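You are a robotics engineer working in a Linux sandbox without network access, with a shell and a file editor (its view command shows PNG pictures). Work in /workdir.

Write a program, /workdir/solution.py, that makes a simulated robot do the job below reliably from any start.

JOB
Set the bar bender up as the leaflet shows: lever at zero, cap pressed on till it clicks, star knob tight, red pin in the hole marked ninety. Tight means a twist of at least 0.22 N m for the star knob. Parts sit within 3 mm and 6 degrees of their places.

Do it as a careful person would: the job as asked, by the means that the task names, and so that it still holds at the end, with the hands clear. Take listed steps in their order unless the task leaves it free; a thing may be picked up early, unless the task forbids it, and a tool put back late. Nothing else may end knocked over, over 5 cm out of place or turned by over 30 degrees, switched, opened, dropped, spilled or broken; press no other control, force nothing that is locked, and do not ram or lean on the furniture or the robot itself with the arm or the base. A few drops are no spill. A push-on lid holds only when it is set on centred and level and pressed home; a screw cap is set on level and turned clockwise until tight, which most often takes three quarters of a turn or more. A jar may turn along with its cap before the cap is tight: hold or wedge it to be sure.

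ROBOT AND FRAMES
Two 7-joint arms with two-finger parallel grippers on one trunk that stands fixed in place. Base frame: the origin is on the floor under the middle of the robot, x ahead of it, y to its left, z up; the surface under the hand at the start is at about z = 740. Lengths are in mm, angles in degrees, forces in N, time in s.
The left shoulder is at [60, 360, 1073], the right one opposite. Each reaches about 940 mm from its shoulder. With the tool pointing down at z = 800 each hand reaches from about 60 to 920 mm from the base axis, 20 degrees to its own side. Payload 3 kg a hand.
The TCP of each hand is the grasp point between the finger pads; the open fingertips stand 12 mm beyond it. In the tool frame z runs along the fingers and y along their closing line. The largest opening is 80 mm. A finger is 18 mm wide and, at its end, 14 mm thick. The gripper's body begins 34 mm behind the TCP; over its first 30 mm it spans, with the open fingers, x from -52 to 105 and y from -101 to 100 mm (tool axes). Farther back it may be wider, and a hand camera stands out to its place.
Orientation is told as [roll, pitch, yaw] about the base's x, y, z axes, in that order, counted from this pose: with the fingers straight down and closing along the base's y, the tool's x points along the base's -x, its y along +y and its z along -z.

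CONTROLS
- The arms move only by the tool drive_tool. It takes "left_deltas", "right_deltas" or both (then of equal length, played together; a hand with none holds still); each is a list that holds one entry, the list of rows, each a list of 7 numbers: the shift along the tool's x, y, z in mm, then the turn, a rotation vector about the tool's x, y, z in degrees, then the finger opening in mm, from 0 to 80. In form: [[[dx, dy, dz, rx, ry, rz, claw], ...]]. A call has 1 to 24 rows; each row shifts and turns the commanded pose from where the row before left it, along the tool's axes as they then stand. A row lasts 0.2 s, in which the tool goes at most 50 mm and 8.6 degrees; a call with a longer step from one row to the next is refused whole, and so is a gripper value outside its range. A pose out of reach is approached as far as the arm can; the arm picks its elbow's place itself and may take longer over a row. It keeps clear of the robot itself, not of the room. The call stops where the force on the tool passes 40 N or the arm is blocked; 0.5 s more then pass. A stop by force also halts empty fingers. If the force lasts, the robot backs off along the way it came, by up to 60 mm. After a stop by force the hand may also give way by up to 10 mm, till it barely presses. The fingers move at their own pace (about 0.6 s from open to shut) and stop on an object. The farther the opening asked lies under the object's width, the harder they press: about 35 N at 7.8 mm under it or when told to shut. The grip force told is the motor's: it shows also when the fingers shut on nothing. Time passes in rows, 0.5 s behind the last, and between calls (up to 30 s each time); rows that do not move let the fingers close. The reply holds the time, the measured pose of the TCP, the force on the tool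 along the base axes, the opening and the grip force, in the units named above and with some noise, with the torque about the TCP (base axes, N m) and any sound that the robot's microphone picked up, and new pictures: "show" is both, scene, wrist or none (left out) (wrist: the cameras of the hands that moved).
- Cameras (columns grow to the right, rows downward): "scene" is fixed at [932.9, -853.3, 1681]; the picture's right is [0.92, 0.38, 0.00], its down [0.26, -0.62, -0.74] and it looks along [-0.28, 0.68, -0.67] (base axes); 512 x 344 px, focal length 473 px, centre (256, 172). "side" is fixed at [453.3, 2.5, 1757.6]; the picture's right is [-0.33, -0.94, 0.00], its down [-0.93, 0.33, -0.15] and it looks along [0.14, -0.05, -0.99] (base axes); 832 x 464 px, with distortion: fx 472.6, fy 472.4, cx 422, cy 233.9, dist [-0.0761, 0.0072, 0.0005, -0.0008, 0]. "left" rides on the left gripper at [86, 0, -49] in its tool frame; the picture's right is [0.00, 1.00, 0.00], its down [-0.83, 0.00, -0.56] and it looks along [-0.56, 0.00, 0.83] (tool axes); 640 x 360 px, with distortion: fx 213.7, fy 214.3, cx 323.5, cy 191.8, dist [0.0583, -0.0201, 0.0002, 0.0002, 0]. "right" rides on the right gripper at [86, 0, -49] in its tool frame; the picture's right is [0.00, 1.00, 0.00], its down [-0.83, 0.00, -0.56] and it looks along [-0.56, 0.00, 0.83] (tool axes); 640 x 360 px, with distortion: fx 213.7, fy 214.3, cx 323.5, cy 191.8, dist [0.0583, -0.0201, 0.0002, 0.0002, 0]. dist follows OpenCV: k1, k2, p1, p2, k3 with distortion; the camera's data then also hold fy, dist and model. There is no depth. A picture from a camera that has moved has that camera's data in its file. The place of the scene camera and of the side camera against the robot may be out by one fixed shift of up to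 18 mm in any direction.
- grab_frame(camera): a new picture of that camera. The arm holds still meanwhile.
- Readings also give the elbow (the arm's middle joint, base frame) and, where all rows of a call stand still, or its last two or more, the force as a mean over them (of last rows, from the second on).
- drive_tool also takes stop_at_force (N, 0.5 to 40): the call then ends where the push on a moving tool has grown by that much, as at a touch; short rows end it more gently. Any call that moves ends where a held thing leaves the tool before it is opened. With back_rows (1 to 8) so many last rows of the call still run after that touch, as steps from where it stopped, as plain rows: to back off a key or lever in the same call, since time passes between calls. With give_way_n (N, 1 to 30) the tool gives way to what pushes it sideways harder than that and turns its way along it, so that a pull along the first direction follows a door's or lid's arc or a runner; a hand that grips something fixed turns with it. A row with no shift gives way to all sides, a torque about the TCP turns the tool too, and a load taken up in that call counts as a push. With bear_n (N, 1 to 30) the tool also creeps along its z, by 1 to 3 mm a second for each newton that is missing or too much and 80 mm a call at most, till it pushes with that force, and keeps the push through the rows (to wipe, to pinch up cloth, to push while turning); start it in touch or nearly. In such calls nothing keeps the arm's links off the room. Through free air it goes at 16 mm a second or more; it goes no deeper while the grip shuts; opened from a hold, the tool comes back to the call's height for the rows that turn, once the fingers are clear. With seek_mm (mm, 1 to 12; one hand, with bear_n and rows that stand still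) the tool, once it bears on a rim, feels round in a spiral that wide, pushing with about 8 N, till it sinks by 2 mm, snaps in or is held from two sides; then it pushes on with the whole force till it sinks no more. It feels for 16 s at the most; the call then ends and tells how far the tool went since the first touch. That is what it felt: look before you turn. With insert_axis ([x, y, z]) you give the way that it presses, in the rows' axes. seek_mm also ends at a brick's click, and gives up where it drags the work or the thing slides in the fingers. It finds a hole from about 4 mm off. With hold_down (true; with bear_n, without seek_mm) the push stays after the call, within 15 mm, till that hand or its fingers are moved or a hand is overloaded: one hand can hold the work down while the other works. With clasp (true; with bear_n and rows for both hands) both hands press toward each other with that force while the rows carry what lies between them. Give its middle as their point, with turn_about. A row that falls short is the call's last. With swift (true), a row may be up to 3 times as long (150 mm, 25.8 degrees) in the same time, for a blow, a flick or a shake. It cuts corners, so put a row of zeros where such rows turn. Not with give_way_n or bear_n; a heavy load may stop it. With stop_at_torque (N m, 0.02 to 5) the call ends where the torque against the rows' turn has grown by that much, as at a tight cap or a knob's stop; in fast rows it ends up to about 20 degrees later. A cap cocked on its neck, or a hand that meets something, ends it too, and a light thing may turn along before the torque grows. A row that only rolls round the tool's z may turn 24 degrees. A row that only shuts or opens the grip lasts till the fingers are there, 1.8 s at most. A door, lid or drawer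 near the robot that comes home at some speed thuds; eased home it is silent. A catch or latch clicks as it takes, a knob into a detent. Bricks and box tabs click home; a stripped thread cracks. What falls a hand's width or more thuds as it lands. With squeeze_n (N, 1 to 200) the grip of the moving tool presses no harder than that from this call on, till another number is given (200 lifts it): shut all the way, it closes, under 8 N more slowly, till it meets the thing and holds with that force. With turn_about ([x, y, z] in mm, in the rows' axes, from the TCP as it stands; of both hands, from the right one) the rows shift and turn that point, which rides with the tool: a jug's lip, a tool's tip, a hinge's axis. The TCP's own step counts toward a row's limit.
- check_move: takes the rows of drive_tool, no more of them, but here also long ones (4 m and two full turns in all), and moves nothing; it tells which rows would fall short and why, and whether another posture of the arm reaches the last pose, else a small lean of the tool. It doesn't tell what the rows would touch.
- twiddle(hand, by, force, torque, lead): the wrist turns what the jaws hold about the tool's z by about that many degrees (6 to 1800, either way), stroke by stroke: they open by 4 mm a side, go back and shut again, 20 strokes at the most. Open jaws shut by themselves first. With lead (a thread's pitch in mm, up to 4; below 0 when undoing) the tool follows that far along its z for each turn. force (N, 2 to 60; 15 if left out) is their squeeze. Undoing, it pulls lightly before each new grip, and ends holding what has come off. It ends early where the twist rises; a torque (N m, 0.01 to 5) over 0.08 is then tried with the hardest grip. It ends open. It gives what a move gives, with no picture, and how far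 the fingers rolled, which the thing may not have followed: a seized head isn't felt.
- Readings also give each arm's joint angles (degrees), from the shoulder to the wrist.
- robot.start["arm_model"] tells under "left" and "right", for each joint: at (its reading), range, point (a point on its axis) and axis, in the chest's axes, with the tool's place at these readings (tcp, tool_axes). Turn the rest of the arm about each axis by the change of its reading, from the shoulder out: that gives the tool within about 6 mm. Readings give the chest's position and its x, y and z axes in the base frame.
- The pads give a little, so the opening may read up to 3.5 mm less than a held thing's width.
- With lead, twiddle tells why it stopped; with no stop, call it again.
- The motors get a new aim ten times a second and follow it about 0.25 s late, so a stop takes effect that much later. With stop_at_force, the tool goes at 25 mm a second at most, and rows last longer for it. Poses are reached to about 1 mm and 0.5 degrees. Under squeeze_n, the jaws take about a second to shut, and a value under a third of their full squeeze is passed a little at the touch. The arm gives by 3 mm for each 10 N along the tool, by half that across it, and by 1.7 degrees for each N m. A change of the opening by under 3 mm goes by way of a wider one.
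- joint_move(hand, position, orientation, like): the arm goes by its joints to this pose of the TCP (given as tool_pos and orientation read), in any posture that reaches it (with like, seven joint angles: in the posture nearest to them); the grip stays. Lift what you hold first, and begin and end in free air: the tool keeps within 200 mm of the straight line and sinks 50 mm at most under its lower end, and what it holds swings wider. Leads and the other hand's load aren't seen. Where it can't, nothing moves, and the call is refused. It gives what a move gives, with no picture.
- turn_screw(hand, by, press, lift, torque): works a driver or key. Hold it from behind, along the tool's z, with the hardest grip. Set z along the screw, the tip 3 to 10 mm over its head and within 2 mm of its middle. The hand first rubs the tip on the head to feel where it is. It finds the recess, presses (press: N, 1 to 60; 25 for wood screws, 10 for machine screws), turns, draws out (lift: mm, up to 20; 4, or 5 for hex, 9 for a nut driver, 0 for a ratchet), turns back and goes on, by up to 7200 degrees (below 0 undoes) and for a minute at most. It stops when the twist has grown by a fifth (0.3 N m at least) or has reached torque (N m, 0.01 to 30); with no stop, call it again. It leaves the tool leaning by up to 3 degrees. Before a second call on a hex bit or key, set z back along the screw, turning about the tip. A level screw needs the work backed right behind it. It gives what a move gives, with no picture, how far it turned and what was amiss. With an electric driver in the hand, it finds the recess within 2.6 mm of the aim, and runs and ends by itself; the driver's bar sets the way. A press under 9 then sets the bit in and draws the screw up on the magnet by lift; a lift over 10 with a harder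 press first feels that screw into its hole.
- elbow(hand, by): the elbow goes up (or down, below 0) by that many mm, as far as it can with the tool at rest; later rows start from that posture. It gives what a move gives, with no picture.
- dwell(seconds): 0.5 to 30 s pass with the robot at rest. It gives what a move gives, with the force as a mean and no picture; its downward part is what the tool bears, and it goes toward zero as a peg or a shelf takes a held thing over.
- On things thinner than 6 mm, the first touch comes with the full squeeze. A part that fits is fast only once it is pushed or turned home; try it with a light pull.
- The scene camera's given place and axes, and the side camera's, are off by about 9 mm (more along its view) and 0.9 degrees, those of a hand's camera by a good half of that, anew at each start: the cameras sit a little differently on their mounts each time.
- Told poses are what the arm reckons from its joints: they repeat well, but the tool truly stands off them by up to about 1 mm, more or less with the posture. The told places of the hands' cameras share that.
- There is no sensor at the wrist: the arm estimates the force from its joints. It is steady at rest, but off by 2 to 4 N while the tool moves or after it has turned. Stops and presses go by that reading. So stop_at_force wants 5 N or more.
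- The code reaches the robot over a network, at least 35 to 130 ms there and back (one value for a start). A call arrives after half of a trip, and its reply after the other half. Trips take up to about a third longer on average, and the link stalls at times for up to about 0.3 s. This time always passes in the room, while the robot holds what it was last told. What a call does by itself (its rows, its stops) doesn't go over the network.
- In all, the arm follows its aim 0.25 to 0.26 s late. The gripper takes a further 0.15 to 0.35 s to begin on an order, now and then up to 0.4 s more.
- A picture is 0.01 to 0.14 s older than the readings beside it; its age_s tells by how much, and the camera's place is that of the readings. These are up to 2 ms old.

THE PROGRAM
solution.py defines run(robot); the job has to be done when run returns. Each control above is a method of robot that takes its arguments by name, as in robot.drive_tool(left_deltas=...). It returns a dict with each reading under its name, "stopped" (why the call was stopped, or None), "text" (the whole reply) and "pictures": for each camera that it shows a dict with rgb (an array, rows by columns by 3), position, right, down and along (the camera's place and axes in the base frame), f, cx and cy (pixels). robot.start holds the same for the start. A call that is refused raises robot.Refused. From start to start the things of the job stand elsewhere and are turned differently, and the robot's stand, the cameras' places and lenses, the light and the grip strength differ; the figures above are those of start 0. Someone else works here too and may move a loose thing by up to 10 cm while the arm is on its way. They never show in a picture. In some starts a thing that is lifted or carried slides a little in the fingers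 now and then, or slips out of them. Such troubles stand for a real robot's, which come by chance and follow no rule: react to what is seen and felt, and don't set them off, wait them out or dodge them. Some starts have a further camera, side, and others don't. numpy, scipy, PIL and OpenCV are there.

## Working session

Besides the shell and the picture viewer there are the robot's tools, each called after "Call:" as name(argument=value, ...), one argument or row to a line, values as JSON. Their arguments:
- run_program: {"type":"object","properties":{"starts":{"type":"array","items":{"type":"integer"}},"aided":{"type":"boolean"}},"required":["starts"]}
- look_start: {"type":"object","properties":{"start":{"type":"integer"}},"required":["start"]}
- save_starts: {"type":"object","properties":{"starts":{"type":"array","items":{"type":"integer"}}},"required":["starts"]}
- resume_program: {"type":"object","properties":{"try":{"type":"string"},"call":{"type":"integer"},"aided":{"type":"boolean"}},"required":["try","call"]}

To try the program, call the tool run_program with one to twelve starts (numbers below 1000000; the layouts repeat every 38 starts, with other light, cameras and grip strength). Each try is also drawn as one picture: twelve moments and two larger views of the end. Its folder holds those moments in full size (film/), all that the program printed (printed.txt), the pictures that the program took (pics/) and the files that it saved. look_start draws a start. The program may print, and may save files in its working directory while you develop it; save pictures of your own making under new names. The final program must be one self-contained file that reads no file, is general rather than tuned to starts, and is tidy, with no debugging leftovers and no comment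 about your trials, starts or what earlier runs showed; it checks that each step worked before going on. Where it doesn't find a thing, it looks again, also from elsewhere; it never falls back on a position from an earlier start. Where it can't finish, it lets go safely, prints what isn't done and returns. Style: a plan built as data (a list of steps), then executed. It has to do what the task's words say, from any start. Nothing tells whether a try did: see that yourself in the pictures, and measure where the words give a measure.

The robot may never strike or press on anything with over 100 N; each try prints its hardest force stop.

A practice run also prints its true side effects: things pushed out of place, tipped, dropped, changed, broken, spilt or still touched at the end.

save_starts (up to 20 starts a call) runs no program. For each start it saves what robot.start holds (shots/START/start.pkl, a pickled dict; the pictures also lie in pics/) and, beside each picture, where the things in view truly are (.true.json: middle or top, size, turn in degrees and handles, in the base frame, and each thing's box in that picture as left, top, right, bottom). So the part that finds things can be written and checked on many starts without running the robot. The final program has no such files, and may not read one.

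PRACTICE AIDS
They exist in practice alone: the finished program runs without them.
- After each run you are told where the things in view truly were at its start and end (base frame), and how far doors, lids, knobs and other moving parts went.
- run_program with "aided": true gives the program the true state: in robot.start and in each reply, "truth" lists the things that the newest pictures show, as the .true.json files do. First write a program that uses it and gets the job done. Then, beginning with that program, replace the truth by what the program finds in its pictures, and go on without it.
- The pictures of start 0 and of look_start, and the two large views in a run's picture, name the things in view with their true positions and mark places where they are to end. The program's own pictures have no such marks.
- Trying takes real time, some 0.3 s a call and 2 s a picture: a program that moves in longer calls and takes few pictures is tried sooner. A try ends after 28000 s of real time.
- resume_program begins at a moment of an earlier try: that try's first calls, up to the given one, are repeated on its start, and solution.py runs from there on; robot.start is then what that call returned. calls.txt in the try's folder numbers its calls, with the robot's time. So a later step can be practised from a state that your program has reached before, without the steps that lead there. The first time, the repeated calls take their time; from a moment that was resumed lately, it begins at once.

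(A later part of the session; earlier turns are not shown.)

```bash
cd /workdir && cat src/60_job.py
```

```text
# ---------------------------------------------------------------- the work

PECKS = ((0, 0), (1.3, 0), (-1.3, 0), (0, 1.3), (0, -1.3))
THREAD_PITCH = 1.25
TIGHT = 0.22
TORQUE_NOISE = 0.1
ATTEMPTS = 8


class Job:
    """The robot at the bench, with the skills that the plan is made of."""

    def __init__(self, robot):
        self.link = Link(robot)
        self.arms = [Arm(self.link, side) for side in ("left", "right")]
        self.bench = Bench()
        self.views = {arm: [arm.view_of(robot.start)] for arm in self.arms}

    # ------------------------------------------------------------ getting about

    def travel(self, arm, goal):
        arm.move(*route(arm, self.bench.relief(), goal), pace=28 if arm.hold else 45)

    def park(self, arm):
        place = tool_pose((arm.shoulder[0] + 330, arm.shoulder[1] + 170 * arm.outward, self.bench.floor + 330))
        if norm(step_between(arm.aim, place)) > 20:
            self.travel(arm, place)

    def make_way_for(self, arm):
        for other in self.arms:
            if other is not arm:
                self.park(other)

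    def withdraw(self):
        if self.bench.plate is not None:
            self.make_way_for(None)

    def nearest_arm(self, point):
        return min(self.arms, key=lambda arm: norm(arm.shoulder - point) + 0.2 * norm(arm.aim[:3, 3] - point))

    def look(self, arm):
        view = arm.look()
        held = [(arm.hold.thing.shape, arm.pose @ arm.hold.pose)] if arm.hold else []
        view.set_scene(self.bench.placed() + held)
        return view

    def look_at(self, arm, point, yaw, lean, distance):
        """A view of the point from about this side and distance, as near as the hand can safely come."""
        sight = tool_pose(point, yaw * arm.outward, lean) @ CAMERA_MOUNT
        wanted = pose_of(sight[:3, :3], point) @ shift(z=-distance) @ inv(CAMERA_MOUNT)
        homeward = unit((arm.shoulder - point) * (1, 1, 0)) + 0.3 * Z
        relief = self.bench.relief()
        for back in range(0, 400, 10):
            pose = shift(*back * homeward) @ wanted
            if arm.posture(pose)[1] > 25 and relief.room(hand_points(arm, pose, WIDE_OPEN) - 25 * Z) == MARGINS[-1]:
                self.make_way_for(arm)
                arm.claw = WIDE_OPEN
                self.travel(arm, pose)
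                return self.look(arm)
        raise Setback("there is no place to look from")

    # ------------------------------------------------------------ getting to know the bench

    def find_fixtures(self):
        for ahead in (-70, 140, -70, 0):
            views = sum(self.views.values(), [])
            plate = best_of(find_fixture(BASE, view, TABLE_Z + PLATE_THICKNESS) for view in views)
            leaflet = best_of(find_fixture(SHEET, view, TABLE_Z) for view in views)
            trace("fixtures", *plate, *leaflet)
            if plate[0] > SURE and leaflet[0] > FAINT:
                self.bench.plate, self.bench.leaflet = level(plate[1]), level(leaflet[1])
                return
            for arm in self.arms:
                arm.move(shift(x=ahead) @ arm.aim)
                self.views[arm] = [arm.look()]
        raise Setback("they are not in sight")

    def calibrate(self, arm):
        """Finds how the camera sits on the hand, from views of the plate; returns the plate's pose for this arm."""
        rough, matches = self.bench.plate, []
        for yaw, lean, distance in ((30, 0, 235), (-20, 25, 240), (-70, 0, 200), (-100, 25, 235), (-150, 0, 220),
                                    (-20, -8, 200)):
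            self.views[arm].append(self.look_at(arm, apply(rough, (10, -10, 0)), yaw, lean, distance))
        for view in self.views[arm]:
            rating, seen = fit_nearby(PLATE, rough, view)
            if rating > 0.5:
                matches.append(match_edges(PLATE, fit(PLATE, seen, [view], (5, 5, 5, 2, 2, 2), (2, 2)), view, 2))
        if len(matches) < 5:
            raise Setback(f"the {arm.side} camera does not make out the plate")

        def misses(values):
            for view in self.views[arm]:
                view.mount = arm.mount = nudged(CAMERA_MOUNT, values[6:])
            return np.concatenate([match.misses(nudged(rough, values[:6])) for match in matches])

        values, weights = np.zeros(12), np.concatenate([match.weights for match in matches])
        for scale in (20, 3, 1, 1):
            values = robust_solve(misses, weights, values, (20, 20, 20, 0, 0, 5, 5, 5, 5, 1, 1, 1), scale)
        trace("mount", len(matches), values[6:], nudged(rough, values[:6]), np.median(abs(misses(values))))
        if np.median(np.abs(misses(values))) > 1:
            raise Setback(f"the {arm.side} camera's views of the plate disagree")
        return nudged(rough, values[:6])

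    def calibrate_cameras(self):
        bench, plates = self.bench, []
        for arm in self.arms:
            for x, y, yaw in ((560, 260, 0), (780, 310, -30)):
                point = np.array([x, bench.plate[1, 3] + y * arm.outward, bench.floor])
                self.views[arm].append(self.look_at(arm, point, yaw, 0, 290))
            plates.append(self.calibrate(arm))
        bench.plate = nudged(plates[0], step_between(*plates) / 2)
        for arm, plate in zip(self.arms, plates):
            arm.offset = bench.plate[:3, 3] - plate[:3, 3]
            arm.aim = shift(*arm.offset) @ arm.aim
            for view in self.views[arm]:
                view.tool = shift(*arm.offset) @ view.tool

    def survey(self):
        bench, views = self.bench, sum(self.views.values(), [])
        bench.leaflet = fit(LEAFLET, shift(z=bench.floor - bench.leaflet[2, 3]) @ bench.leaflet, views,
                            (15, 15, 1, 0, 0, 3), (8, 5, 3))
        trace("leaflet", bench.leaflet)
        for thing in THINGS:
            bench.find(thing, views)
        for thing in THINGS:
            self.locate(thing)

    def locate(self, thing):
        """Searches for a thing whose place isn't known, first where it was last seen. Tells if it is known then."""
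        bench = self.bench
        first = bench.last_seen.get(thing, bench.plate[:3, 3])
        others = (np.array([x, y, bench.floor]) for x in (500, 780) for y in (-420, -140, 140, 420))
        for point in [first, *sorted(others, key=lambda other: norm(other - first))]:
            if thing in bench.poses:
                break
            arm = self.nearest_arm(point)
            views = [self.look_at(arm, point, yaw, 0, 230) for yaw in (-70, 10)]
            if not bench.find(thing, views, point, fallen=True) and thing in bench.last_seen:
                bench.find_on_seat(thing, views)
        return thing in bench.poses

    # ------------------------------------------------------------ taking a part

    def feasible(self, propose):
        """The first transfer that `propose` comes up with and that the robot finds within its reach, or None."""
        for transfer in itertools.islice(iter(propose, None), 12):
            arm = transfer.take.arm
            trace("plan", arm.side, transfer.cost, transfer.take.pose, transfer.take.opening, transfer.leave.pose)
            self.make_way_for(arm)
            if arm.can_visit(*(shift(z=z) @ end.pose for end in (transfer.take, transfer.leave) for z in (80, 0))):
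                return transfer
        return None

    def close_in(self, thing, take):
        """Brings the open fingers round a part, checking on it and its neighbours on the way down."""
        arm, bench = take.arm, self.bench
        planned, views = bench.poses[thing], []
        over = thing.shape.heights(planned)[1] + 8 - apply(take.pose, finger_points(WIDE_OPEN))[:, 2].min()
        arm.claw = WIDE_OPEN
        self.travel(arm, shift(z=max(over + 35, bench.floor + 100 - take.pose[2, 3])) @ take.pose)
        for height in (over, 0):
            views.append(self.look(arm))
            if not bench.follow(thing, views):
                bench.forget(thing)
                raise Setback(f"the {thing.name} has gone from its place")
            for other in bench.loose() if height else ():
                if other is not thing and norm((bench.poses[other] - planned)[:2, 3]) < 130:
                    bench.follow(other, views)
            grasp = stance(arm, bench.relief(thing), bench.poses[thing] @ inv(planned) @ take.pose, take.width,
                           TAKING_GAPS)
            if not grasp or norm(step_between(take.pose, grasp.pose)) > 8:
                raise Setback(f"the {thing.name} or a thing beside it lies differently now")
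            if arm.claw != grasp.opening:
                arm.set_claw(grasp.opening)
            if height:
                arm.move(shift(z=height) @ grasp.pose, pace=15)
            elif not arm.creep(grasp.pose, 12):
                arm.shunned.append(grasp.pose)
                bench.forget(thing)
                raise Setback(f"the fingers met something on the way down to the {thing.name}")

    def pick(self, thing, take):
        arm, bench = take.arm, self.bench
        self.close_in(thing, take)
        pose = bench.poses[thing]
        bench.forget(thing)
        arm.set_claw(0)
        trace("grip", arm.opening, arm.reading("gripper_force"), apply(inv(arm.pose) @ pose, thing.pinch))
        if abs(arm.opening - take.width + 1) > 3.5:
            raise Setback(f"the fingers did not close on the {thing.name}")
        held = inv(arm.pose) @ pose
        arm.hold = Hold(thing, shift(y=-apply(held, thing.pinch)[1]) @ held, arm.opening)

    def measure_hold(self, arm):
        """Looks how the part sits in the fingers now, for it may have slid."""
        hold, views = arm.hold, [self.look(arm)]
        rating, pose = best_of(refit(hold.thing.shape, shift(z=-sunk) @ arm.pose @ hold.pose, views, HELD, SLID, arm.pose)
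                               for sunk in (0, 4, 8))
        trace("hold", rating, step_between(hold.pose, inv(arm.pose) @ pose), arm.opening, ("truth", hold.thing, pose),
              "plate", step_between(self.bench.plate, fit(PLATE, self.bench.plate, views, (3, 3, 0, 0, 0, 1)))[[0, 1, 5]])
        if rating < FAINT or not arm.still_holds():
            raise Setback(f"the {hold.thing.name} is not in the fingers as it was")
        hold.pose = inv(arm.pose) @ pose

    # ------------------------------------------------------------ setting it down

    def insert(self, arm, goal):
        """Lowers the held part into its place, feeling for the fit where it doesn't go straight in."""
        thing = arm.hold.thing

        def over(height, x=0.0, y=0.0):
            return shift(x, y, height) @ goal @ inv(arm.hold.pose)

        def left_to_go():
            if not arm.still_holds():
                raise Setback(f"the {thing.name} slipped from the fingers")
            return (arm.pose - over(thing.proud))[2, 3]

        self.travel(arm, over(thing.entry + 24))
        for aside in PECKS:
            self.measure_hold(arm)
            for height in (14, 8, 2):
                arm.move(over(thing.entry + height, *aside), pace=3)
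            trace("line", step_between(over(thing.entry + 2, *aside), arm.pose))
            arm.creep(over(thing.proud - 2, *aside), 8)
            trace("down", step_between(over(thing.proud), arm.pose), arm.reading("ft_force"))
            if 1.5 < left_to_go() < thing.entry - thing.proud - 3:
                arm.creep(shift(z=-left_to_go() - 2) @ arm.pose, 14)
                trace("again", step_between(over(thing.proud), arm.pose), arm.reading("ft_force"))
            if left_to_go() > 2.5 and thing.seek:
                arm.pause(3, bear_n=10, seek_mm=thing.seek, insert_axis=(-arm.aim[2, :3]).tolist())
                trace("seek", step_between(over(thing.proud), arm.pose))
            if left_to_go() < 2.5:
                return
            arm.rise(thing.entry - thing.proud + 24 - left_to_go())
        raise Setback(f"the {thing.name} does not go into its place")

    def release(self, arm, opening):
        thing, pose = arm.hold.thing, arm.pose @ arm.hold.pose
        arm.set_claw(opening)
        self.bench.poses[thing], arm.hold = pose, None
        arm.rise(50)

    def set_down(self, arm, transfer):
        """Stands the held part on the open table, and looks how it has come to rest."""
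        thing, tool = arm.hold.thing, transfer.goal @ inv(arm.hold.pose)
        self.travel(arm, shift(z=20) @ tool)
        arm.creep(shift(z=-0.7) @ tool, 8)
        self.release(arm, transfer.leave.opening)
        self.bench.forget(thing)
        self.locate(thing)

    def put_aside(self, thing):
        transfer = self.feasible(lambda: best_detour(self.arms, self.bench, thing))
        if not transfer:
            for arm in self.arms:
                arm.shunned.clear()
            self.bench.forget(thing)
            raise Setback(f"the fingers can't get at the {thing.name}")
        arm = transfer.take.arm
        self.pick(thing, transfer.take)
        self.travel(arm, shift(z=60) @ transfer.leave.pose)
        self.measure_hold(arm)
        self.set_down(arm, transfer)

    def check_seated(self, arm, *things):
        """Looks, from further sides if need be, whether these parts are in their places."""
        bench, views = self.bench, [self.look(arm)]
        for thing in things:
            sides = [(10, 0), (-80, 0), (-30, -20)]
            while not (bench.find_on_seat(thing, views) and bench.is_seated(thing)):
                if not sides:
                    raise Setback(f"the {thing.name} is not seen in its place")
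                views.append(self.look_at(arm, apply(bench.seat(thing), thing.pinch), *sides.pop(0), 190))

    def recover(self):
        """Empties the hands after a setback: a part that is still held is stood on the table."""
        for arm in self.arms:
            if arm.hold and not arm.still_holds():
                below = apply(arm.pose @ arm.hold.pose, arm.hold.thing.shape.corners.mean(0))
                self.bench.last_seen[arm.hold.thing], arm.hold = np.r_[below[:2], self.bench.floor], None
            if arm.hold:
                here = Stance(arm, arm.pose, arm.hold.width, arm.opening, 0)
                transfer = cheapest(set_downs(self.bench, self.bench.relief(), here, arm.hold))
                if not transfer:
                    raise Setback(f"there is no room to put the {arm.hold.thing.name} down")
                self.set_down(arm, transfer)
            elif arm.claw < arm.opening - 3:
                arm.set_claw(arm.opening + 8)

    # ------------------------------------------------------------ the steps of the leaflet

    def clear_the_way(self, thing):
        for other in THINGS:
            if other in self.bench.last_seen:
                self.locate(other)
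        for other in self.bench.in_the_way(thing):
            self.put_aside(other)

    def install(self, thing):
        """Puts a part in its place; one that can't go there in one move is first stood on the open table."""
        bench = self.bench
        for _ in range(ATTEMPTS):
            if not self.locate(thing):
                raise Setback(f"the {thing.name} is nowhere to be seen")
            if bench.is_seated(thing):
                return
            transfer = self.feasible(
                lambda: best_transfer(self.arms, bench.relief(thing), thing, bench.poses[thing], bench.seat(thing)))
            if not transfer:
                self.put_aside(thing)
                continue
            arm = transfer.take.arm
            self.pick(thing, transfer.take)
            self.link.sounds = ""
            self.insert(arm, transfer.goal)
            self.release(arm, transfer.leave.opening)
            try:
                self.check_seated(arm, thing)
            except Setback:
                bench.forget(thing)
                raise
        raise Setback(f"the {thing.name} keeps ending up where it can't be used")

    def zero_lever(self):
        """Checks that the lever points at zero, and swings it there by its handle if not."""
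        bench, seat = self.bench, self.bench.seat(BENDING_LEVER)
        middle = apply(seat, (110, 0, 10))
        for _ in range(3):
            arm = self.nearest_arm(middle)
            self.look_at(arm, middle, 0, 0, 200)
            self.check_seated(arm, BENDING_LEVER)
            pose = bench.poses[BENDING_LEVER]
            angle = yaw_of(inv(seat) @ pose)
            if abs(angle) < 0.9:
                return
            transfer = self.feasible(
                lambda: best_transfer(self.arms, bench.relief(BENDING_LEVER), LEVER_HANDLE, pose, seat))
            if not transfer:
                raise Setback("the fingers can't get at the lever's handle")
            arm, take = transfer.take.arm, transfer.take
            self.straddle(take)
            arm.set_claw(0)
            swings = np.linspace(0, -angle, int(abs(angle)) + 3)
            arm.drive([seat @ turn(z=swing) @ inv(seat) @ take.pose for swing in swings], stop_at_force=15)
            arm.set_claw(transfer.leave.opening)
        raise Setback("the lever does not stay at zero")

    def straddle(self, take):
        """Brings the open fingers down round a part that sits on the bender."""
        arm = take.arm
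        self.make_way_for(arm)
        arm.claw = take.opening
        self.travel(arm, shift(z=40) @ take.pose)
        arm.move(shift(z=25) @ take.pose, pace=5)
        if not arm.creep(take.pose, 12):
            arm.shunned.append(take.pose)
            raise Setback("the fingers met something on the way down")

    def press_cap(self):
        """Presses on the cap with the shut fingertips, harder each time, till it has been heard to click."""
        bench = self.bench
        seat, relief = bench.seat(RETAINING_CAP), bench.relief(RETAINING_CAP)
        over = (*seat[:2, 3], CAP.heights(seat)[1] + RETAINING_CAP.proud + FINGERTIP + 2)
        press = cheapest(stance(arm, relief, tool_pose(over, yaw), 0, LEAVING_GAPS) for arm in self.arms for yaw in ROUND)
        if not press:
            raise Setback("the fingers can't get at the cap")
        arm = press.arm
        self.straddle(replace(press, opening=0))
        for depth in (12, 15, 18):
            arm.drive(arm.track(arm.aim, shift(z=-depth) @ press.pose, 1, ease=False), stop_at_force=32)
            trace("press", step_between(press.pose, arm.pose), arm.reading("ft_force"))
            clicked = self.link.sounds.rfind("snap") > self.link.sounds.rfind("pop")
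            if clicked:
                break
        arm.rise(50)
        arm.set_claw(WIDE_OPEN)
        self.check_seated(arm, RETAINING_CAP)
        if not clicked:
            raise Setback("the cap has not clicked")

    def measure_twist(self, arm):
        """The least twist that the knob is shown to stand, by the wrist's torque with the fingers shut and open."""
        def torque_after_a_nudge():
            arm.drive([arm.aim @ turn(z=1.5), arm.aim @ turn(z=3)])
            return arm.reading("torque")[2]

        opening, twists = arm.claw, [0.0]
        idle = np.mean([torque_after_a_nudge() for _ in range(7)][1:])
        arm.set_claw(0, squeeze=30)
        while len(twists) < 12 and max(twists) < 1.25 * TIGHT:
            twists.append(torque_after_a_nudge() - idle - TORQUE_NOISE)
        arm.set_claw(opening)
        trace("twist", idle, np.array(twists))
        return max(twists)

    def tighten_knob(self):
        bench = self.bench
        seat, relief = bench.seat(STAR_KNOB), bench.relief(STAR_KNOB)
        height = np.clip((bench.poses[STAR_KNOB] - seat)[2, 3], 0, STAR_KNOB.proud)
        take = cheapest(take for arm in self.arms for take in takes(arm, relief, STAR_KNOB, seat, 0))
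        if not take:
            raise Setback("the fingers can't get at the knob")
        arm = take.arm
        self.straddle(replace(take, pose=shift(z=height) @ take.pose))
        for _ in range(4):
            reply = self.link.call("twiddle", hand=arm.side, by=900, force=20, torque=1.6 * TIGHT, lead=THREAD_PITCH)
            arm.aim, arm.claw = arm.pose, take.opening
            arm.unwind()
            height = max(0, height - abs(reply["fingers rolled"]) / 360 * THREAD_PITCH)
            arm.move(tool_pose(take.pose[:3, 3] + height * Z, yaw_of(arm.aim @ FINGERS_DOWN)), pace=1)
            trace("unwound", arm.pose, arm.reading("joint angles"))
            if reply["stopped"]:
                break
        twist = self.measure_twist(arm)
        arm.rise(50)
        self.check_seated(arm, STAR_KNOB)
        if (bench.poses[STAR_KNOB] - seat)[2, 3] > 2.5:
            raise Setback("the knob has not run down its thread")
        if twist < TIGHT:
            raise Setback(f"the knob stands a twist of only {twist:.2f} N m")

    def inspect(self):
        point = self.bench.plate[:3, 3]
        arm = self.nearest_arm(point)
        self.look_at(arm, point, -60, 0, 220)
        self.check_seated(arm, RETAINING_CAP, STAR_KNOB, STOP_BLOCK, ANGLE_PIN)


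# ---------------------------------------------------------------- the plan

@dataclass
class Step:
    aim: str
    skill: Callable
    things: tuple = ()


PLAN = [
    Step("find the base plate and the leaflet", Job.find_fixtures),
    Step("calibrate the hand cameras", Job.calibrate_cameras),
    Step("find the parts", Job.survey),
    Step("make room for the lever", Job.clear_the_way, (BENDING_LEVER,)),
    Step("put the lever on the post", Job.install, (BENDING_LEVER,)),
    Step("set the lever to zero", Job.zero_lever),
    Step("put the counter roller on the lever's stud", Job.install, (COUNTER_ROLLER,)),
    Step("put the cap on the stud", Job.install, (RETAINING_CAP,)),
    Step("press the cap till it clicks", Job.press_cap),
    Step("put the forming roll on the post", Job.install, (FORMING_ROLL,)),
    Step("put the washer on the post", Job.install, (NYLON_WASHER,)),
    Step("put the star knob on the post", Job.install, (STAR_KNOB,)),
    Step("tighten the star knob", Job.tighten_knob),
    Step("put the stop block on its dowels", Job.install, (STOP_BLOCK,)),
    Step("put the red pin in the hole marked 90", Job.install, (ANGLE_PIN,)),
    Step("see that the lever is still at zero", Job.zero_lever),
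    Step("inspect the bender", Job.inspect),
]
LAST_STEP = Step("take the hands away", Job.withdraw)


def perform(job, step):
    """Tries a step till it has worked; tells if it has."""
    for _ in range(ATTEMPTS):
        try:
            job.recover()
            step.skill(job, *step.things)
            return True
        except Setback as setback:
            print(f"Trying to {step.aim}: {setback}.")
    return False


def run(robot):
    job = Job(robot)
    left_undone = list(itertools.dropwhile(lambda step: perform(job, step), PLAN))
    if not perform(job, LAST_STEP):
        left_undone.append(LAST_STEP)
    for step in left_undone:
        print(f"Not done: {step.aim}.")
    if not left_undone:
        print("The bar bender is set up.")
```

```bash
cd /workdir && cat dev/hooks.py dev/x2.py dev/x1.py dev/sol.py dev/ed.py dev/show.py dev/t12.py; ls runs
```

```text
# ---- development hooks
import pickle as _pk, time as _tm, traceback as _tb
np.set_printoptions(suppress=True,precision=2,linewidth=200)
_LOG={'views':[],'calls':[]}; _S={'clock':0,'n':0}
def _f(a):
    if type(a) is tuple and a and isinstance(a[0],str) and a[0]=='truth':
        t=_S.get('T',{}).get(a[1].name)
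        if not t or a[2] is None: return ''
        c=a[1].shape.corners;e=apply(a[2],(c.min(0)+c.max(0))/2)-t['centre']
        return 'E[%.1f %.1f %.1f'%tuple(e)+(' yaw %.1f'%((yaw_of(a[2])-t['yaw']+90)%180-90) if a[1].name in('bending lever','stop block') else '')+(' tilt %d/%d'%(tilt_of(a[2]),t['tilt']) if t['tilt'] or tilt_of(a[2])>1 else '')+']'
    if isinstance(a,np.ndarray) and a.shape==(4,4):
        if a[2,2]<-.3: b=a@FINGERS_DOWN; return f"<{a[0,3]:.1f} {a[1,3]:.1f} {a[2,3]:.1f} yaw {np.degrees(np.arctan2(-b[0,1],b[1,1])):.1f} lean {np.degrees(np.arcsin(b[2,0])):.0f} v>"
        return f"<{a[0,3]:.1f} {a[1,3]:.1f} {a[2,3]:.1f} yaw {yaw_of(a):.1f}"+(f" tilt {angle_between(a[:3,2],Z):.0f}" if a[2,2]<.9998 else "")+">"
    if isinstance(a,np.ndarray) and a.ndim==1: return '['+' '.join(f'{v:.2f}' if abs(v)>.004 else '0' for v in a)+']'
    if isinstance(a,(float,np.floating)): return f'{a:.2f}'
    return str(a)
import builtins as _bi
def trace(*a):
    with open('trace.txt','a') as f: _bi.print(f"{_S['clock']:.0f}s c{_S['n']} v{len(_LOG['views'])-1}",*map(_f,a),file=f)
def print(*a):
    trace('!!',*a); t=str(a[0]); _S['sb']=_S.get('sb',0)+t.startswith('Trying')
    if t.startswith('Not done'):
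        if _S.get('nd'): return
        _S['nd']=1
    if not t.startswith(('Trying','tipped')): _bi.print(*a,*(['setbacks',_S['sb']] if t=='real' else []),flush=True)
_call=Link.call
_STD=('left','right','chest','clock','stopped','text','truth','pictures','taken')
def _c(self,control,**k):
    _S['n']+=1
    r=_call(self,control,**k); _S['clock']=r.get('clock',_S['clock'])
    _LOG['calls'].append((control,k,{a:b for a,b in r.items() if a not in('pictures','text')}))
    ex={a:b for a,b in r.items() if not a.startswith(_STD) or (a.startswith(('left ','right ')) and 'joints allow' not in a)}
    ex={a:b for a,b in ex.items() if 'mean' not in a and a not in('stops so far','every row is in reach')}
    if r['stopped'] or ex:
        h=k.get('hand') or ('left' if 'left_deltas' in k else 'right')
        trace('  *',control,{a:b for a,b in k.items() if 'deltas' not in a and a!='insert_axis'},(r['stopped'] or '').split(';')[0].replace('the force on the tool changed by as much as was asked','touch').replace('stopped in ',''),ex,r.get(h+'_ft_force'),r.get(h+'_torque'),r.get(h+'_gripper_width'))
    if control=='grab_frame': _S['truth']=r.get('truth')
    return r
Link.call=_c
_vo=Arm.view_of
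def _v(self,reply):
    v=_vo(self,reply)
    T={t['name']:t for t in reply.get('truth') or []}
    _S['T']=T
    _LOG['views'].append(dict(side=self.side,n=_S['n'],told=shift(*-self.offset)@self.pose,opening=self.opening,truth=T,hold=self.hold and (self.hold.thing.name,self.hold.pose.copy()),pic={k:x for k,x in reply['pictures'][self.side].items() if k!='rgb'}))
    return v
Arm.view_of=_v
_ji=Job.__init__
import io as _io, base64 as _b64
class _P(_pk.Pickler):
    def persistent_id(s,o):
        if isinstance(o,Thing): return ('T',o.name)
        if isinstance(o,Link): return ('L',0)
        if isinstance(o,View): return ('V',0)
class _U(_pk.Unpickler):
    def persistent_load(s,p): return {t.name:t for t in THINGS}[p[1]] if p[0]=='T' else _S['link'] if p[0]=='L' else None
    def find_class(s,m,n): return globals()[n] if n in globals() and not m.startswith(('numpy','builtins')) else super().find_class(m,n)
def _enc(o):
    if isinstance(o,(Thing,Link,View)): return o
    if isinstance(o,Arm) and not _S.get('top'): return ('@arm',o.side)
    if isinstance(o,dict): return {_enc(k):_enc(v) for k,v in o.items()}
    if type(o) in (list,tuple,set): return type(o)(map(_enc,o))
    if type(o).__name__ in globals() and hasattr(o,'__dict__'): _S['top']=0; return ('@obj',type(o).__name__,_enc(o.__dict__))
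    return o
def _dec(o):
    if type(o) is tuple and o and isinstance(o[0],str) and o[0]=='@arm': return _S['arms'][o[1]]
    if type(o) is tuple and o and isinstance(o[0],str) and o[0]=='@obj': x=object.__new__(globals()[o[1]]); x.__dict__.update(_dec(o[2])); return x
    if isinstance(o,dict): return {_dec(k):_dec(v) for k,v in o.items()}
    if type(o) in (list,tuple,set): return type(o)(map(_dec,o))
    return o
def _state(j):
    A=[]
    for a in j.arms: _S['top']=1; A.append(_enc(a))
    f=_io.BytesIO(); _P(f).dump((A,_enc(j.__dict__),{k:v for k,v in j.link.readings.items() if k not in('pictures','truth','text')})); return _b64.b64encode(f.getvalue()).decode()
def _j(self,robot):
    _S['job']=self
    if '_RESUME' not in globals(): return _ji(self,robot)
    _S['link']=Link(robot); _S['n']=_RESUME[1]
    A,D,R=_U(_io.BytesIO(_b64.b64decode(_RESUME[2]))).load()
    _S['link'].readings={**R,**_S['link'].readings}
    _S['arms']={a.side:a for a in map(_dec,A)}
    self.__dict__.update(_dec(D)); del PLAN[:_RESUME[0]]; _S['k']=_RESUME[0]
_perform=perform
def perform(job,step):
    k=_S.get('k',0); _S['k']=k+1
    _LOG.setdefault('states',{})[k]=(k,_S['n'],_state(job)); trace('== step',k,step.aim)
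    return _perform(job,step)
Job.__init__=_j
_run=run
def run(robot):
    t=_tm.time()
    try: _run(robot)
    except Exception: print(_tb.format_exc()[-1500:])
    finally:
        j=_S['job'];_LOG['cal']={a.side:(a.mount,a.offset) for a in j.arms};_LOG['plate']=j.bench.plate;_LOG['leaflet']=j.bench.leaflet
        _pk.dump(_LOG,open('log.pkl','wb'));print('real',round(_tm.time()-t),'cpu',round(_tm.process_time()))

def _tip(self,thing,target):
    bench=self.bench; rng=np.random.default_rng(int(abs(bench.plate[0,3]*1e4))+len(thing.name)+target)
    if target==180 and rng.random()<0.35: return
    self.locate(thing); rel=bench.relief(thing); pose=bench.poses[thing]; opts=[]
    for arm in self.arms:
        for l1,l2 in ((34,-51),(-51,34),(20,-51),(-42,34),(10,-51)):
            for t in takes(arm,rel,thing,pose,l1):
                opts.append((t.cost+abs(tilt_of(tool_pose((0,0,0),0,l2)@inv(t.pose)@pose)-target)/4+rng.random()*3,t,l2))
    for c,t,l2 in sorted(opts,key=lambda o:o[0])[:40]:
        arm=t.arm;hold=inv(t.pose)@pose
        for k in range(30):
            tool=tool_pose((rng.uniform(450,750),rng.uniform(-100,400)*arm.outward,0),rng.uniform(0,360),l2)
            tool=shift(z=bench.floor-min(thing.shape.heights(tool@hold)[0]-1,apply(tool,finger_points(80))[:,2].min()-3))@tool
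            s=stance(arm,rel,tool,t.width,LEAVING_GAPS)
            if s and s.cost<9 and rel.room(apply(tool@hold,skin_points(thing.shape))+Z)>=20: break
        else: continue
        self.make_way_for(arm)
        if not arm.can_visit(*(shift(z=z)@p for p in (t.pose,tool) for z in (80,0))): continue
        self.pick(thing,t); self.travel(arm,shift(z=20)@tool); arm.creep(tool,8); self.release(arm,s.opening); bench.forget(thing)
        print('tipped',thing.name,target); return
for _t,_ts in ((COUNTER_ROLLER,(90,)),(RETAINING_CAP,(90,180)),(FORMING_ROLL,(90,)),(STAR_KNOB,(90,180)),(STOP_BLOCK,(90,)),(ANGLE_PIN,(90,))):
    _i=[i for i,s in enumerate(PLAN) if s.skill is Job.install and s.things==(_t,)][0]
    PLAN[_i:_i]=[Step('tip '+_t.name,_tip,(_t,a)) for a in _ts]

def _x(self):
    bench=self.bench; arm=self.arms[0]; self.make_way_for(arm); arm.claw=40
    for yaw,lean in ((0,24),(0,32),(0,42),(-90,32),(-90,-45),(-90,-55),(-90,-65),(-180,-45),(-180,-55),(0,-40)):
        p=tool_pose((450,60,740),yaw,lean)
        pts=[apply(p,finger_points(40)),apply(p,HAND_BODY),arm.posture(p)[0]+75*BALL]
        need=[740-q[:,2].min() for q in pts]
        try:
            arm.move(shift(z=110)@p,pace=25); arm.move(shift(z=max(need)+25)@p,pace=15)
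            arm.drive(arm.track(arm.aim,shift(z=8)@p,1.5,ease=False),stop_at_force=7)
            print(yaw,lean,'model',np.round(need,1),'touch at',round(arm.pose[2,3]-bench.floor,1),arm.reading('joint angles').round(),arm.reading('elbow').round(),round(arm.posture(p)[2]))
        except Setback as e: print(yaw,lean,e)
        arm.rise(70)
PLAN[3:]=[Step('x',_x)]
import glob as _g
exec(compile(''.join(open(f).read() for f in sorted(_g.glob('/workdir/src/*.py'))),'solution','exec'))
import pickle,json,time,sys
from cam import load,start,truth,grid,save
from base import rmat
np.set_printoptions(suppress=True,precision=2,linewidth=170)
def toolpose(rd,h): return pose_of(rmat(rd[h+'_orientation']),rd[h+'_tool_pos'])
def true_pose(t):
    P=shift(*t['centre'][:2],t['foot_top_z'][0])@turn(z=t['yaw'])
    return P@shift(-106.5) if t['name']=='bending lever' else P
def overlay(v,items,at=None,r=50,size=270,label=''):
    if at is None: s=size/640; M=np.array([[-s,0,s*639],[0,-s,s*359]]); sz=(size,int(360*s))
    else:
        u=v.project(np.array(at,float)); r=r*214/max(30,(inv(v.tool@v.mount)@[*at,1])[2]); s=size/2/r; M=np.array([[-s,0,s*(u[0]+r)],[0,-s,s*(u[1]+r)]]); sz=(size,size)
    im=cv2.warpAffine(v.rgb.astype(np.uint8),M,sz,flags=cv2.INTER_CUBIC)
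    for k,(sh,P) in enumerate(items):
        p,_=sh.seen_edges(P,v)
        for q in v.project(apply(P,p))@M[:,:2].T+M[:,2]:
            cv2.circle(im,(int(round(q[0])),int(round(q[1]))),0 if s<1.5 else 1,(0,255,0),-1)
    cv2.putText(im,label,(2,12),0,.42,(0,255,255),1)
    return im
SH={'forming roll':ROLL,'counter roller':ROLLER,'star knob':KNOB,'retaining cap':CAP,'nylon washer':WASHER,'stop block':BLOCK,'angle pin':PIN,'bending lever':LEVER,'pin block':HOLDER}
def trace(*a): print(*[(x[:3,3].round(1),round(tilt_of(x))) if isinstance(x,np.ndarray) and x.shape==(4,4) else round(x,2) if isinstance(x,float) else x for x in a if type(x) is not tuple])
def runlog(run):
    r,_,st=str(run).partition('.');d=sorted(_g.glob(f'/workdir/runs/{int(r):03d}_start{st or "*"}'))[0];L=pickle.load(open(d+'/log.pkl','rb'))
    fs=[f for f in sorted(_g.glob(d+'/pics/*.png'),key=lambda f:int(f.split('/')[-1].split('_')[0])) if '/000_' not in f and f.endswith(('left.png','right.png'))];k=len(fs)-sum(e['n']>0 for e in L['views'])
    for e in L['views']:
        if e['n']==0: e['file']=f"{d}/pics/000_{e['side']}.png"
        else: e['file']=fs[k] if k<len(fs) else None;k+=1
    def V(i):
        e=L['views'][i];m,o=L['cal'][e['side']]
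        v=View({**e['pic'],'rgb':cv2.imread(e['file'])[...,::-1]},shift(*o)@e['told'],m,e['opening']);v.e=e;return v
    L['V']=V;L['dir']=d;return L
class FakeRobot:
    Refused=ValueError
    def __init__(s,k): s.start=pickle.load(open(f'/workdir/shots/{k}/start.pkl','rb'))
_FIX=pickle.load(open('/workdir/dev/fix.pkl','rb'))
ORDER=(BENDING_LEVER,COUNTER_ROLLER,RETAINING_CAP,FORMING_ROLL,NYLON_WASHER,STAR_KNOB,STOP_BLOCK,ANGLE_PIN)
def world(k,upto=None):
    link=Link(FakeRobot(k));arms=[Arm(link,s) for s in('left','right')];b=Bench()
    b.plate=shift(*_FIX[k][0],756);b.leaflet=_FIX[k][1];T=truth(k)
    for t in THINGS:
        if t.name in T: b.poses[t]=true_pose(T[t.name])
    for t in ORDER:
        if upto is None or t is upto: break
        b.poses[t]=b.seat(t)
    return arms,b
def fp(a):
    b=a@FINGERS_DOWN; return f"<{a[0,3]:.0f} {a[1,3]:.0f} {a[2,3]:.1f} yaw {np.degrees(np.arctan2(-b[0,1],b[1,1])):.0f} lean {np.degrees(np.arcsin(b[2,0])):.0f}>"
def ft(t): return t and f"{t.take.arm.side} cost {t.cost:.1f} take {fp(t.take.pose)} {t.take.cost:.1f} leave {fp(t.leave.pose)} {t.leave.cost:.1f} tilt {tilt_of(t.goal):.0f}"
def sub(p,*pairs):
    import glob
    p=glob.glob('/workdir/src/'+p+'*')[0] if p[0].isdigit() else '/workdir/'+p; s=open(p).read()
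    for a,b in zip(pairs[::2],pairs[1::2]):
        if type(a) is tuple:
            assert s.count(a[0])==1,(p,a,s.count(a[0])); i=s.index(a[0]); j=s.index(a[1],i); s=s[:i]+b+s[j:]
        else:
            assert s.count(a)==1,(p,a,s.count(a)); s=s.replace(a,b)
    open(p,'w').write(s)
from sol import *
ims=[]
for a in sys.argv[1:]:
    run,*vs=a.split(',');L=runlog(run)
    for i in vs: ims.append(overlay(L['V'](int(i)),[],None,0,480,run+' v'+i))
save(grid(ims,min(3,len(ims)) if len(ims)!=4 else 2))
from sol import *
rng=np.random.default_rng(int(sys.argv[1]))
for th in ORDER[1:]:
  for rest in th.rests[1:]:
    for n in range(3 if th is not ANGLE_PIN else 10):
        k=rng.integers(20);arms,b=world(k,th);rel=b.relief(th)
        while 1:
            b.poses[th]=shift(rng.uniform(450,880),rng.uniform(-400,400),740)@turn(z=rng.uniform(0,360))@th.resting(rest.attitude)
            if rel.room(apply(b.poses[th],skin_points(th.shape))+Z): break
        t=time.time();d=best_transfer(arms,rel,th,b.poses[th],b.seat(th))
        print(th.name[-6:],k,round(tilt_of(b.poses[th])),'direct' if d else 'detour',ft(d or best_detour(arms,b,th)),round(time.time()-t))
002_start1
003_start0
004_start0
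005_start3
006_start3
007_start3
008_start3
009_start3
010_start3
011_start3
012_start3
013_start3
014_start3
015_start0
016_start0
017_start1
017_start2
017_start4
017_start8
018_start8
019_start8
020_start10
020_start13
020_start5
020_start6
020_start7
020_start9
```

```bash
cd /workdir && for s in 5 6 7 9 10 13; do echo "--- $s"; grep -E "!!|== step" runs/020_start$s/trace.txt | cut -c1-150 | uniq -f3 -c | tail -14; done
```

```text
--- 5
      1 345s c159 v53 !! Not done: press the cap till it clicks.
      1 345s c159 v53 !! Not done: tip forming roll.
      1 345s c159 v53 !! Not done: put the forming roll on the post.
      1 345s c159 v53 !! Not done: put the washer on the post.
      2 345s c159 v53 !! Not done: tip star knob.
      1 345s c159 v53 !! Not done: put the star knob on the post.
      1 345s c159 v53 !! Not done: tighten the star knob.
      1 345s c159 v53 !! Not done: tip stop block.
      1 345s c159 v53 !! Not done: put the stop block on its dowels.
      1 345s c159 v53 !! Not done: tip angle pin.
      1 345s c159 v53 !! Not done: put the red pin in the hole marked 90.
      1 345s c159 v53 !! Not done: see that the lever is still at zero.
      1 345s c159 v53 !! Not done: inspect the bender.
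      1 345s c159 v53 !! real 495 cpu 92
--- 6
      1 740s c362 v95 !! Not done: press the cap till it clicks.
      1 740s c362 v95 !! Not done: tip forming roll.
      1 740s c362 v95 !! Not done: put the forming roll on the post.
      1 740s c362 v95 !! Not done: put the washer on the post.
      2 740s c362 v95 !! Not done: tip star knob.
      1 740s c362 v95 !! Not done: put the star knob on the post.
      1 740s c362 v95 !! Not done: tighten the star knob.
      1 740s c362 v95 !! Not done: tip stop block.
      1 740s c362 v95 !! Not done: put the stop block on its dowels.
      1 740s c362 v95 !! Not done: tip angle pin.
      1 740s c362 v95 !! Not done: put the red pin in the hole marked 90.
      1 740s c362 v95 !! Not done: see that the lever is still at zero.
      1 740s c362 v95 !! Not done: inspect the bender.
      1 740s c362 v95 !! real 945 cpu 149
--- 7
      1 365s c160 v53 !! Not done: press the cap till it clicks.
      1 365s c160 v53 !! Not done: tip forming roll.
      1 365s c160 v53 !! Not done: put the forming roll on the post.
      1 365s c160 v53 !! Not done: put the washer on the post.
      2 365s c160 v53 !! Not done: tip star knob.
      1 365s c160 v53 !! Not done: put the star knob on the post.
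      1 365s c160 v53 !! Not done: tighten the star knob.
      1 365s c160 v53 !! Not done: tip stop block.
      1 365s c160 v53 !! Not done: put the stop block on its dowels.
      1 365s c160 v53 !! Not done: tip angle pin.
      1 365s c160 v53 !! Not done: put the red pin in the hole marked 90.
      1 365s c160 v53 !! Not done: see that the lever is still at zero.
      1 365s c160 v53 !! Not done: inspect the bender.
      1 365s c160 v53 !! real 487 cpu 100
--- 9
      1 342s c159 v53 !! Not done: press the cap till it clicks.
      1 342s c159 v53 !! Not done: tip forming roll.
      1 342s c159 v53 !! Not done: put the forming roll on the post.
      1 342s c159 v53 !! Not done: put the washer on the post.
      2 342s c159 v53 !! Not done: tip star knob.
      1 342s c159 v53 !! Not done: put the star knob on the post.
      1 342s c159 v53 !! Not done: tighten the star knob.
      1 342s c159 v53 !! Not done: tip stop block.
      1 342s c159 v53 !! Not done: put the stop block on its dowels.
      1 342s c159 v53 !! Not done: tip angle pin.
      1 342s c159 v53 !! Not done: put the red pin in the hole marked 90.
      1 342s c159 v53 !! Not done: see that the lever is still at zero.
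      1 342s c159 v53 !! Not done: inspect the bender.
      1 342s c159 v53 !! real 465 cpu 94
--- 10
      1 408s c184 v55 !! Not done: press the cap till it clicks.
      1 408s c184 v55 !! Not done: tip forming roll.
      1 408s c184 v55 !! Not done: put the forming roll on the post.
      1 408s c184 v55 !! Not done: put the washer on the post.
      2 408s c184 v55 !! Not done: tip star knob.
      1 408s c184 v55 !! Not done: put the star knob on the post.
      1 408s c184 v55 !! Not done: tighten the star knob.
      1 408s c184 v55 !! Not done: tip stop block.
      1 408s c184 v55 !! Not done: put the stop block on its dowels.
      1 408s c184 v55 !! Not done: tip angle pin.
      1 408s c184 v55 !! Not done: put the red pin in the hole marked 90.
      1 408s c184 v55 !! Not done: see that the lever is still at zero.
      1 408s c184 v55 !! Not done: inspect the bender.
      1 408s c184 v55 !! real 520 cpu 95
--- 13
      1 392s c172 v55 !! Not done: press the cap till it clicks.
      1 392s c172 v55 !! Not done: tip forming roll.
      1 392s c172 v55 !! Not done: put the forming roll on the post.
      1 392s c172 v55 !! Not done: put the washer on the post.
      2 392s c172 v55 !! Not done: tip star knob.
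      1 392s c172 v55 !! Not done: put the star knob on the post.
      1 392s c172 v55 !! Not done: tighten the star knob.
      1 392s c172 v55 !! Not done: tip stop block.
      1 392s c172 v55 !! Not done: put the stop block on its dowels.
      1 392s c172 v55 !! Not done: tip angle pin.
      1 392s c172 v55 !! Not done: put the red pin in the hole marked 90.
      1 392s c172 v55 !! Not done: see that the lever is still at zero.
      1 392s c172 v55 !! Not done: inspect the bender.
      1 392s c172 v55 !! real 533 cpu 101
```

```bash
cd /workdir && for s in 1 2 4 8; do echo "--- $s"; grep -E "!!|find retaining|on seat retaining|hold.*tilt" runs/017_start$s/trace.txt | cut -c1-190 | tail -14; done; for r in 018 019; do echo --- $r;  grep -E "!!|find retaining|on seat retaining|hold.*tilt" runs/${r}_start8/trace.txt | cut -c1-190 | head -14; done
```

```text
--- 1
97s c34 v17 find retaining cap 0.65 <571.9 395.7 739.8 yaw 0.0> False E[-0.1 -0.3 0.2]
136s c48 v20 hold 0.75 [-0.03 1.17 0.34 -0.02 -0.29 -0.73] 9.90 E[0.7 0.9 -0.2 yaw -0.1 tilt 0/1] plate [-0.02 -0.16 -0.09]
224s c101 v31 on seat retaining cap 0.79 0.62 [0.20 0.05 1.66 0 0 0] E[-0.1 0.7 -0.1]
237s c108 v32 on seat retaining cap 0.86 0.75 [0.12 -0.21 0.52 0 0 0] E[-0.2 0.4 -0.3]
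252s c116 v33 !! Trying to put the forming roll on the post: the forming roll or a thing beside it lies differently now.
271s c129 v36 hold 0.88 [2.04 0.15 -1.85 0.01 0.86 0] 49.00 E[0.2 1.0 -0.3 tilt 1/2] plate [0 -0.13 -0.08]
684s c267 v58 hold 0.77 [0.58 0.03 1.96 -0.08 -0.08 -0.15] 20.20 E[-0.4 0.4 1.9 tilt 0/3] plate [-0.14 0.76 0]
711s c282 v63 on seat retaining cap 0.64 0.49 [0.03 -0.02 0.15 0 0 0] E[-0.4 0.6 -0.6]
716s c283 v63 !! The bar bender is set up.
716s c283 v63 !! real 933 cpu 88
--- 2
96s c34 v17 find retaining cap 0.69 <612.4 290.9 739.4 yaw 0.0> False E[-0.6 -0.1 -0.2]
134s c47 v20 hold 0.72 [-2.39 0.86 -0.25 -0.49 -0.10 2.27] 9.80 E[0.6 0.1 -0.5 yaw 0.7 tilt 0/1] plate [0.27 0.37 -0.07]
211s c91 v29 !! Trying to put the cap on the stud: the left hand fell short by 265 mm (stopped in row 15 (left hand): the held thing left the tool; the commanded pose is now the measured one
222s c95 v31 find retaining cap 0.89 <559.2 94.1 754.2 yaw 0.0 lean 0 v> True E[-0.8 -0.9 -0.2 tilt 180/180]
400s c180 v45 !! Trying to put the cap on the stud: the right hand fell short by 51 mm (stopped in row 15 (right hand): the held thing left the tool; the commanded pose is now the measured o
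410s c184 v47 find retaining cap 0.47 <486.8 40.6 739.4 yaw 0.0> True E[-0.2 -0.4 -0.2]
442s c204 v51 on seat retaining cap 0.64 0.46 [0 0.12 1.47 0 0 0] E[0.2 0.0 -0.7]
455s c211 v52 on seat retaining cap 0.69 0.49 [0.09 -0.06 0.30 0 0 0] E[0.3 -0.1 -0.9]
511s c244 v58 !! Trying to put the washer on the post: the left hand fell short by 347 mm (stopped in row 8 (left hand): the held thing left the tool; the commanded pose is now the measured 
573s c282 v67 hold 0.67 [0.53 -0.77 -0.37 2.04 0.83 0.89] 38.50 E[-0.7 0.5 -0.5 tilt 2/2] plate [-0.27 0.15 0.05]
836s c349 v76 hold 0.66 [-0.69 0.67 1.92 0.15 0.08 0] 21.00 E[-2.7 -0.4 1.3 tilt 0/1] plate [0.02 0.21 -0.08]
877s c363 v81 on seat retaining cap 0.57 0.40 [0.04 -0.13 -0.14 0 0 0] E[0.3 -0.2 -1.3]
882s c364 v81 !! The bar bender is set up.
882s c364 v81 !! real 1172 cpu 133
--- 4
97s c34 v17 find retaining cap 0.72 <666.8 299.1 740.1 yaw 0.0> False E[-0.2 0.1 0.5]
255s c115 v34 on seat retaining cap 0.92 0.76 [-0.03 -0.33 1.71 0 0 0] E[-0.3 0.7 0.2]
268s c122 v35 on seat retaining cap 0.89 0.72 [0.03 -0.15 1.26 0 0 0] E[-0.3 0.9 0.7]
294s c136 v37 !! Trying to put the forming roll on the post: the right hand fell short by 175 mm (stopped in row 11 (right hand): the held thing left the tool; the commanded pose is now the 
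327s c153 v42 hold 0.94 [0.17 0.30 -0.27 0.03 -0.16 0] 49.10 E[-0.1 0.4 0.2 tilt 0/1] plate [-0.05 -0.16 -0.02]
365s c174 v45 !! Trying to put the washer on the post: the left hand fell short by 179 mm (stopped in row 8 (left hand): the held thing left the tool; the commanded pose is now the measured 
707s c280 v63 hold 0.67 [0.28 0.29 2.81 0.08 -0.07 -0.01] 20.70 E[-1.9 -1.8 1.3 tilt 0/2] plate [-0.19 -0.19 0.06]
735s c294 v68 on seat retaining cap 0.65 0.58 [0.05 -0.13 -0.19 0 0 0] E[-0.1 0.8 -0.7]
740s c295 v68 !! The bar bender is set up.
740s c295 v68 !! real 961 cpu 93
--- 8
100s c34 v17 find retaining cap 0.74 <740.6 240.9 739.5 yaw -0.0> False E[-0.4 -0.1 -0.1]
242s c103 v33 on seat retaining cap 0.85 0.67 [0.10 -0.16 1.64 0 0 0] E[-0.0 0.3 -0.4]
264s c111 v34 on seat retaining cap 0.71 0.49 [0.16 -0.01 1.58 0 0 0] E[-1.0 0.4 -0.5]
326s c145 v41 hold 0.78 [-0.73 -0.11 0 -0.09 0.14 0] 30.40 E[0.5 -1.0 -0.7 tilt 0/1] plate [0.19 -0.15 -0.05]
359s c166 v45 hold 0.79 [-0.91 0.11 0.03 0.16 0.10 0.71] 38.20 E[-0.7 0.1 -0.5 tilt 0/1] plate [-0.13 -0.16 -0.03]
604s c213 v50 hold 0.80 [0.22 0.24 -0.81 0.24 -0.71 -0.04] 27.90 E[0.0 0.3 -0.4 yaw 0.3 tilt 0/1] plate [0.20 0.12 0.02]
640s c234 v54 hold 0.68 [-2.12 0.09 3.34 0.15 -0.10 0] 20.30 E[-1.6 0.4 0.8 tilt 0/2] plate [0.10 -0.19 0.06]
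664s c247 v59 on seat retaining cap 0.57 0.41 [0.13 -0.08 1.11 0 0 0] E[-1.0 0.5 -0.9]
669s c248 v59 !! The bar bender is set up.
669s c248 v59 !! real 854 cpu 79
--- 018
252s c108 v0 !! shut [-0.50 -0.80 -0.70] 21.10 [-0.05 0.31 0.07] [([655.0, -67.0, 779.0], [766.0, 792.0]), ([656.0, -67.0, 801.0], [794.0, 809.0])] 
255s c110 v1 !! 1 [0.70 -0.70 -1.80] 21.10 [0.05 0.41 0.17] [([655.0, -67.0, 779.0], [766.0, 792.0]), ([656.0, -66.0, 801.0], [794.0, 809.0])] 
257s c112 v2 !! 2 [0.30 -1.00 -3.80] 21.10 [-0.05 0.41 0.47] [([655.0, -67.0, 779.0], [766.0, 793.0]), ([656.0, -66.0, 801.0], [794.0, 809.0])] 
259s c114 v3 !! 3 [0.10 -2.30 -5.40] 21.10 [-0.35 0.11 1.27] [([655.0, -67.0, 780.0], [767.0, 794.0]), ([656.0, -67.0, 802.0], [795.0, 810.0])] 
262s c116 v4 !! 4 [0.10 -1.10 -1.30] 20.90 [-0.25 0.31 3.17] [([655.0, -67.0, 779.0], [766.0, 792.0]), ([656.0, -67.0, 804.0], [796.0, 812.0])] pop
264s c118 v5 !! 5 [-0.10 -1.30 -1.50] 20.90 [-0.05 0.11 4.37] [([655.0, -67.0, 779.0], [766.0, 792.0]), ([656.0, -67.0, 805.0], [797.0, 813.0])] pop
266s c120 v6 !! 6 [-0.20 -1.00 -1.50] 20.90 [-0.05 0.21 5.17] [([655.0, -67.0, 779.0], [766.0, 792.0]), ([656.0, -67.0, 806.0], [798.0, 814.0])] pop
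269s c122 v7 !! 8 [-0.10 -1.10 -1.90] 20.90 [-0.05 0.31 7.47] [([655.0, -67.0, 779.0], [766.0, 792.0]), ([656.0, -67.0, 808.0], [801.0, 816.0])] pop
273s c124 v8 !! 3 [0.20 -0.60 -1.20] 20.90 [-0.05 0.51 2.67] [([655.0, -67.0, 779.0], [766.0, 792.0]), ([656.0, -67.0, 804.0], [796.0, 811.0])] pop
276s c126 v9 !! 0 [-2.40 0.10 0.40] 20.90 [0.25 -0.09 0.07] [([655.0, -67.0, 779.0], [766.0, 792.0]), ([656.0, -67.0, 801.0], [793.0, 809.0])] pop
278s c128 v10 !! -2 [-1.50 -0.10 2.40] 20.90 [0.15 -0.19 -0.03] [([655.0, -67.0, 779.0], [766.0, 792.0]), ([656.0, -67.0, 801.0], [793.0, 809.0])] pop
280s c130 v11 !! -4 [-3.30 1.20 6.20] 20.90 [0.15 -0.29 -0.23] [([655.0, -67.0, 779.0], [766.0, 792.0]), ([656.0, -67.0, 801.0], [793.0, 808.0])] pop
283s c132 v12 !! -6 [-5.70 3.00 9.20] 20.90 [-0.35 0.01 -1.23] [([655.0, -67.0, 779.0], [766.0, 792.0]), ([655.0, -67.0, 800.0], [792.0, 807.0])] popsnap
286s c134 v13 !! -8 [-5.70 3.60 12.00] 20.90 [-0.35 0.01 -1.23] [([655.0, -67.0, 779.0], [766.0, 792.0]), ([655.0, -67.0, 800.0], [792.0, 807.0])] popsnap
--- 019
146s c43 v-1 !! 0 24 model [14.60 3.60 -92.10] touch at 15.20 [-21.00 47.00 53.00 135.00 -110.00 44.00 119.00] [332.00 392.00 1250.00] 97
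157s c47 v-1 !! 0 32 model [14.90 20.10 -76.40] touch at 15.00 [-32.00 64.00 64.00 139.00 -126.00 65.00 119.00] [353.00 459.00 1177.00] 104
170s c52 v-1 !! 0 42 model [14.90 40.10 -56.90] touch at 26.60 [-38.00 78.00 68.00 144.00 -141.00 82.00 116.00] [355.00 495.00 1111.00] 113
184s c56 v-1 !! -90 32 model [14.90 20.10 -88.70] touch at 15.10 [-51.00 81.00 60.00 133.00 -98.00 31.00 -11.00] [316.00 562.00 1081.00] -30
197s c60 v-1 !! -90 -45 model [14.80 6.90 -117.10] touch at 15.30 [-1.00 63.00 55.00 106.00 -69.00 97.00 -1.00] [364.00 296.00 1174.00] 2
207s c64 v-1 !! -90 -55 model [14.30 18.80 -95.10] touch at 16.60 [7.00 65.00 51.00 98.00 -67.00 106.00 -2.00] [358.00 259.00 1160.00] 0
217s c68 v-1 !! -90 -65 model [13.20 30.20 -65.70] touch at 28.00 [14.00 67.00 48.00 92.00 -65.00 116.00 -4.00] [349.00 227.00 1146.00] -3
231s c72 v-1 !! -180 -45 model [14.80 6.90 -51.10] touch at 15.10 [-20.00 52.00 56.00 141.00 -133.00 66.00 -43.00] [343.00 390.00 1232.00] -64
241s c76 v-1 !! -180 -55 model [14.30 18.80 -32.00] touch at 16.80 [-14.00 51.00 53.00 142.00 -139.00 76.00 -36.00] [344.00 364.00 1234.00] -55
260s c81 v-1 !! 0 -40 model [15.00 0.80 -132.20] touch at 15.30 [-26.00 72.00 62.00 107.00 -40.00 76.00 58.00] [373.00 432.00 1132.00] 76
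269s c84 v-1 !! The bar bender is set up.
269s c84 v-1 !! real 106 cpu 2
```

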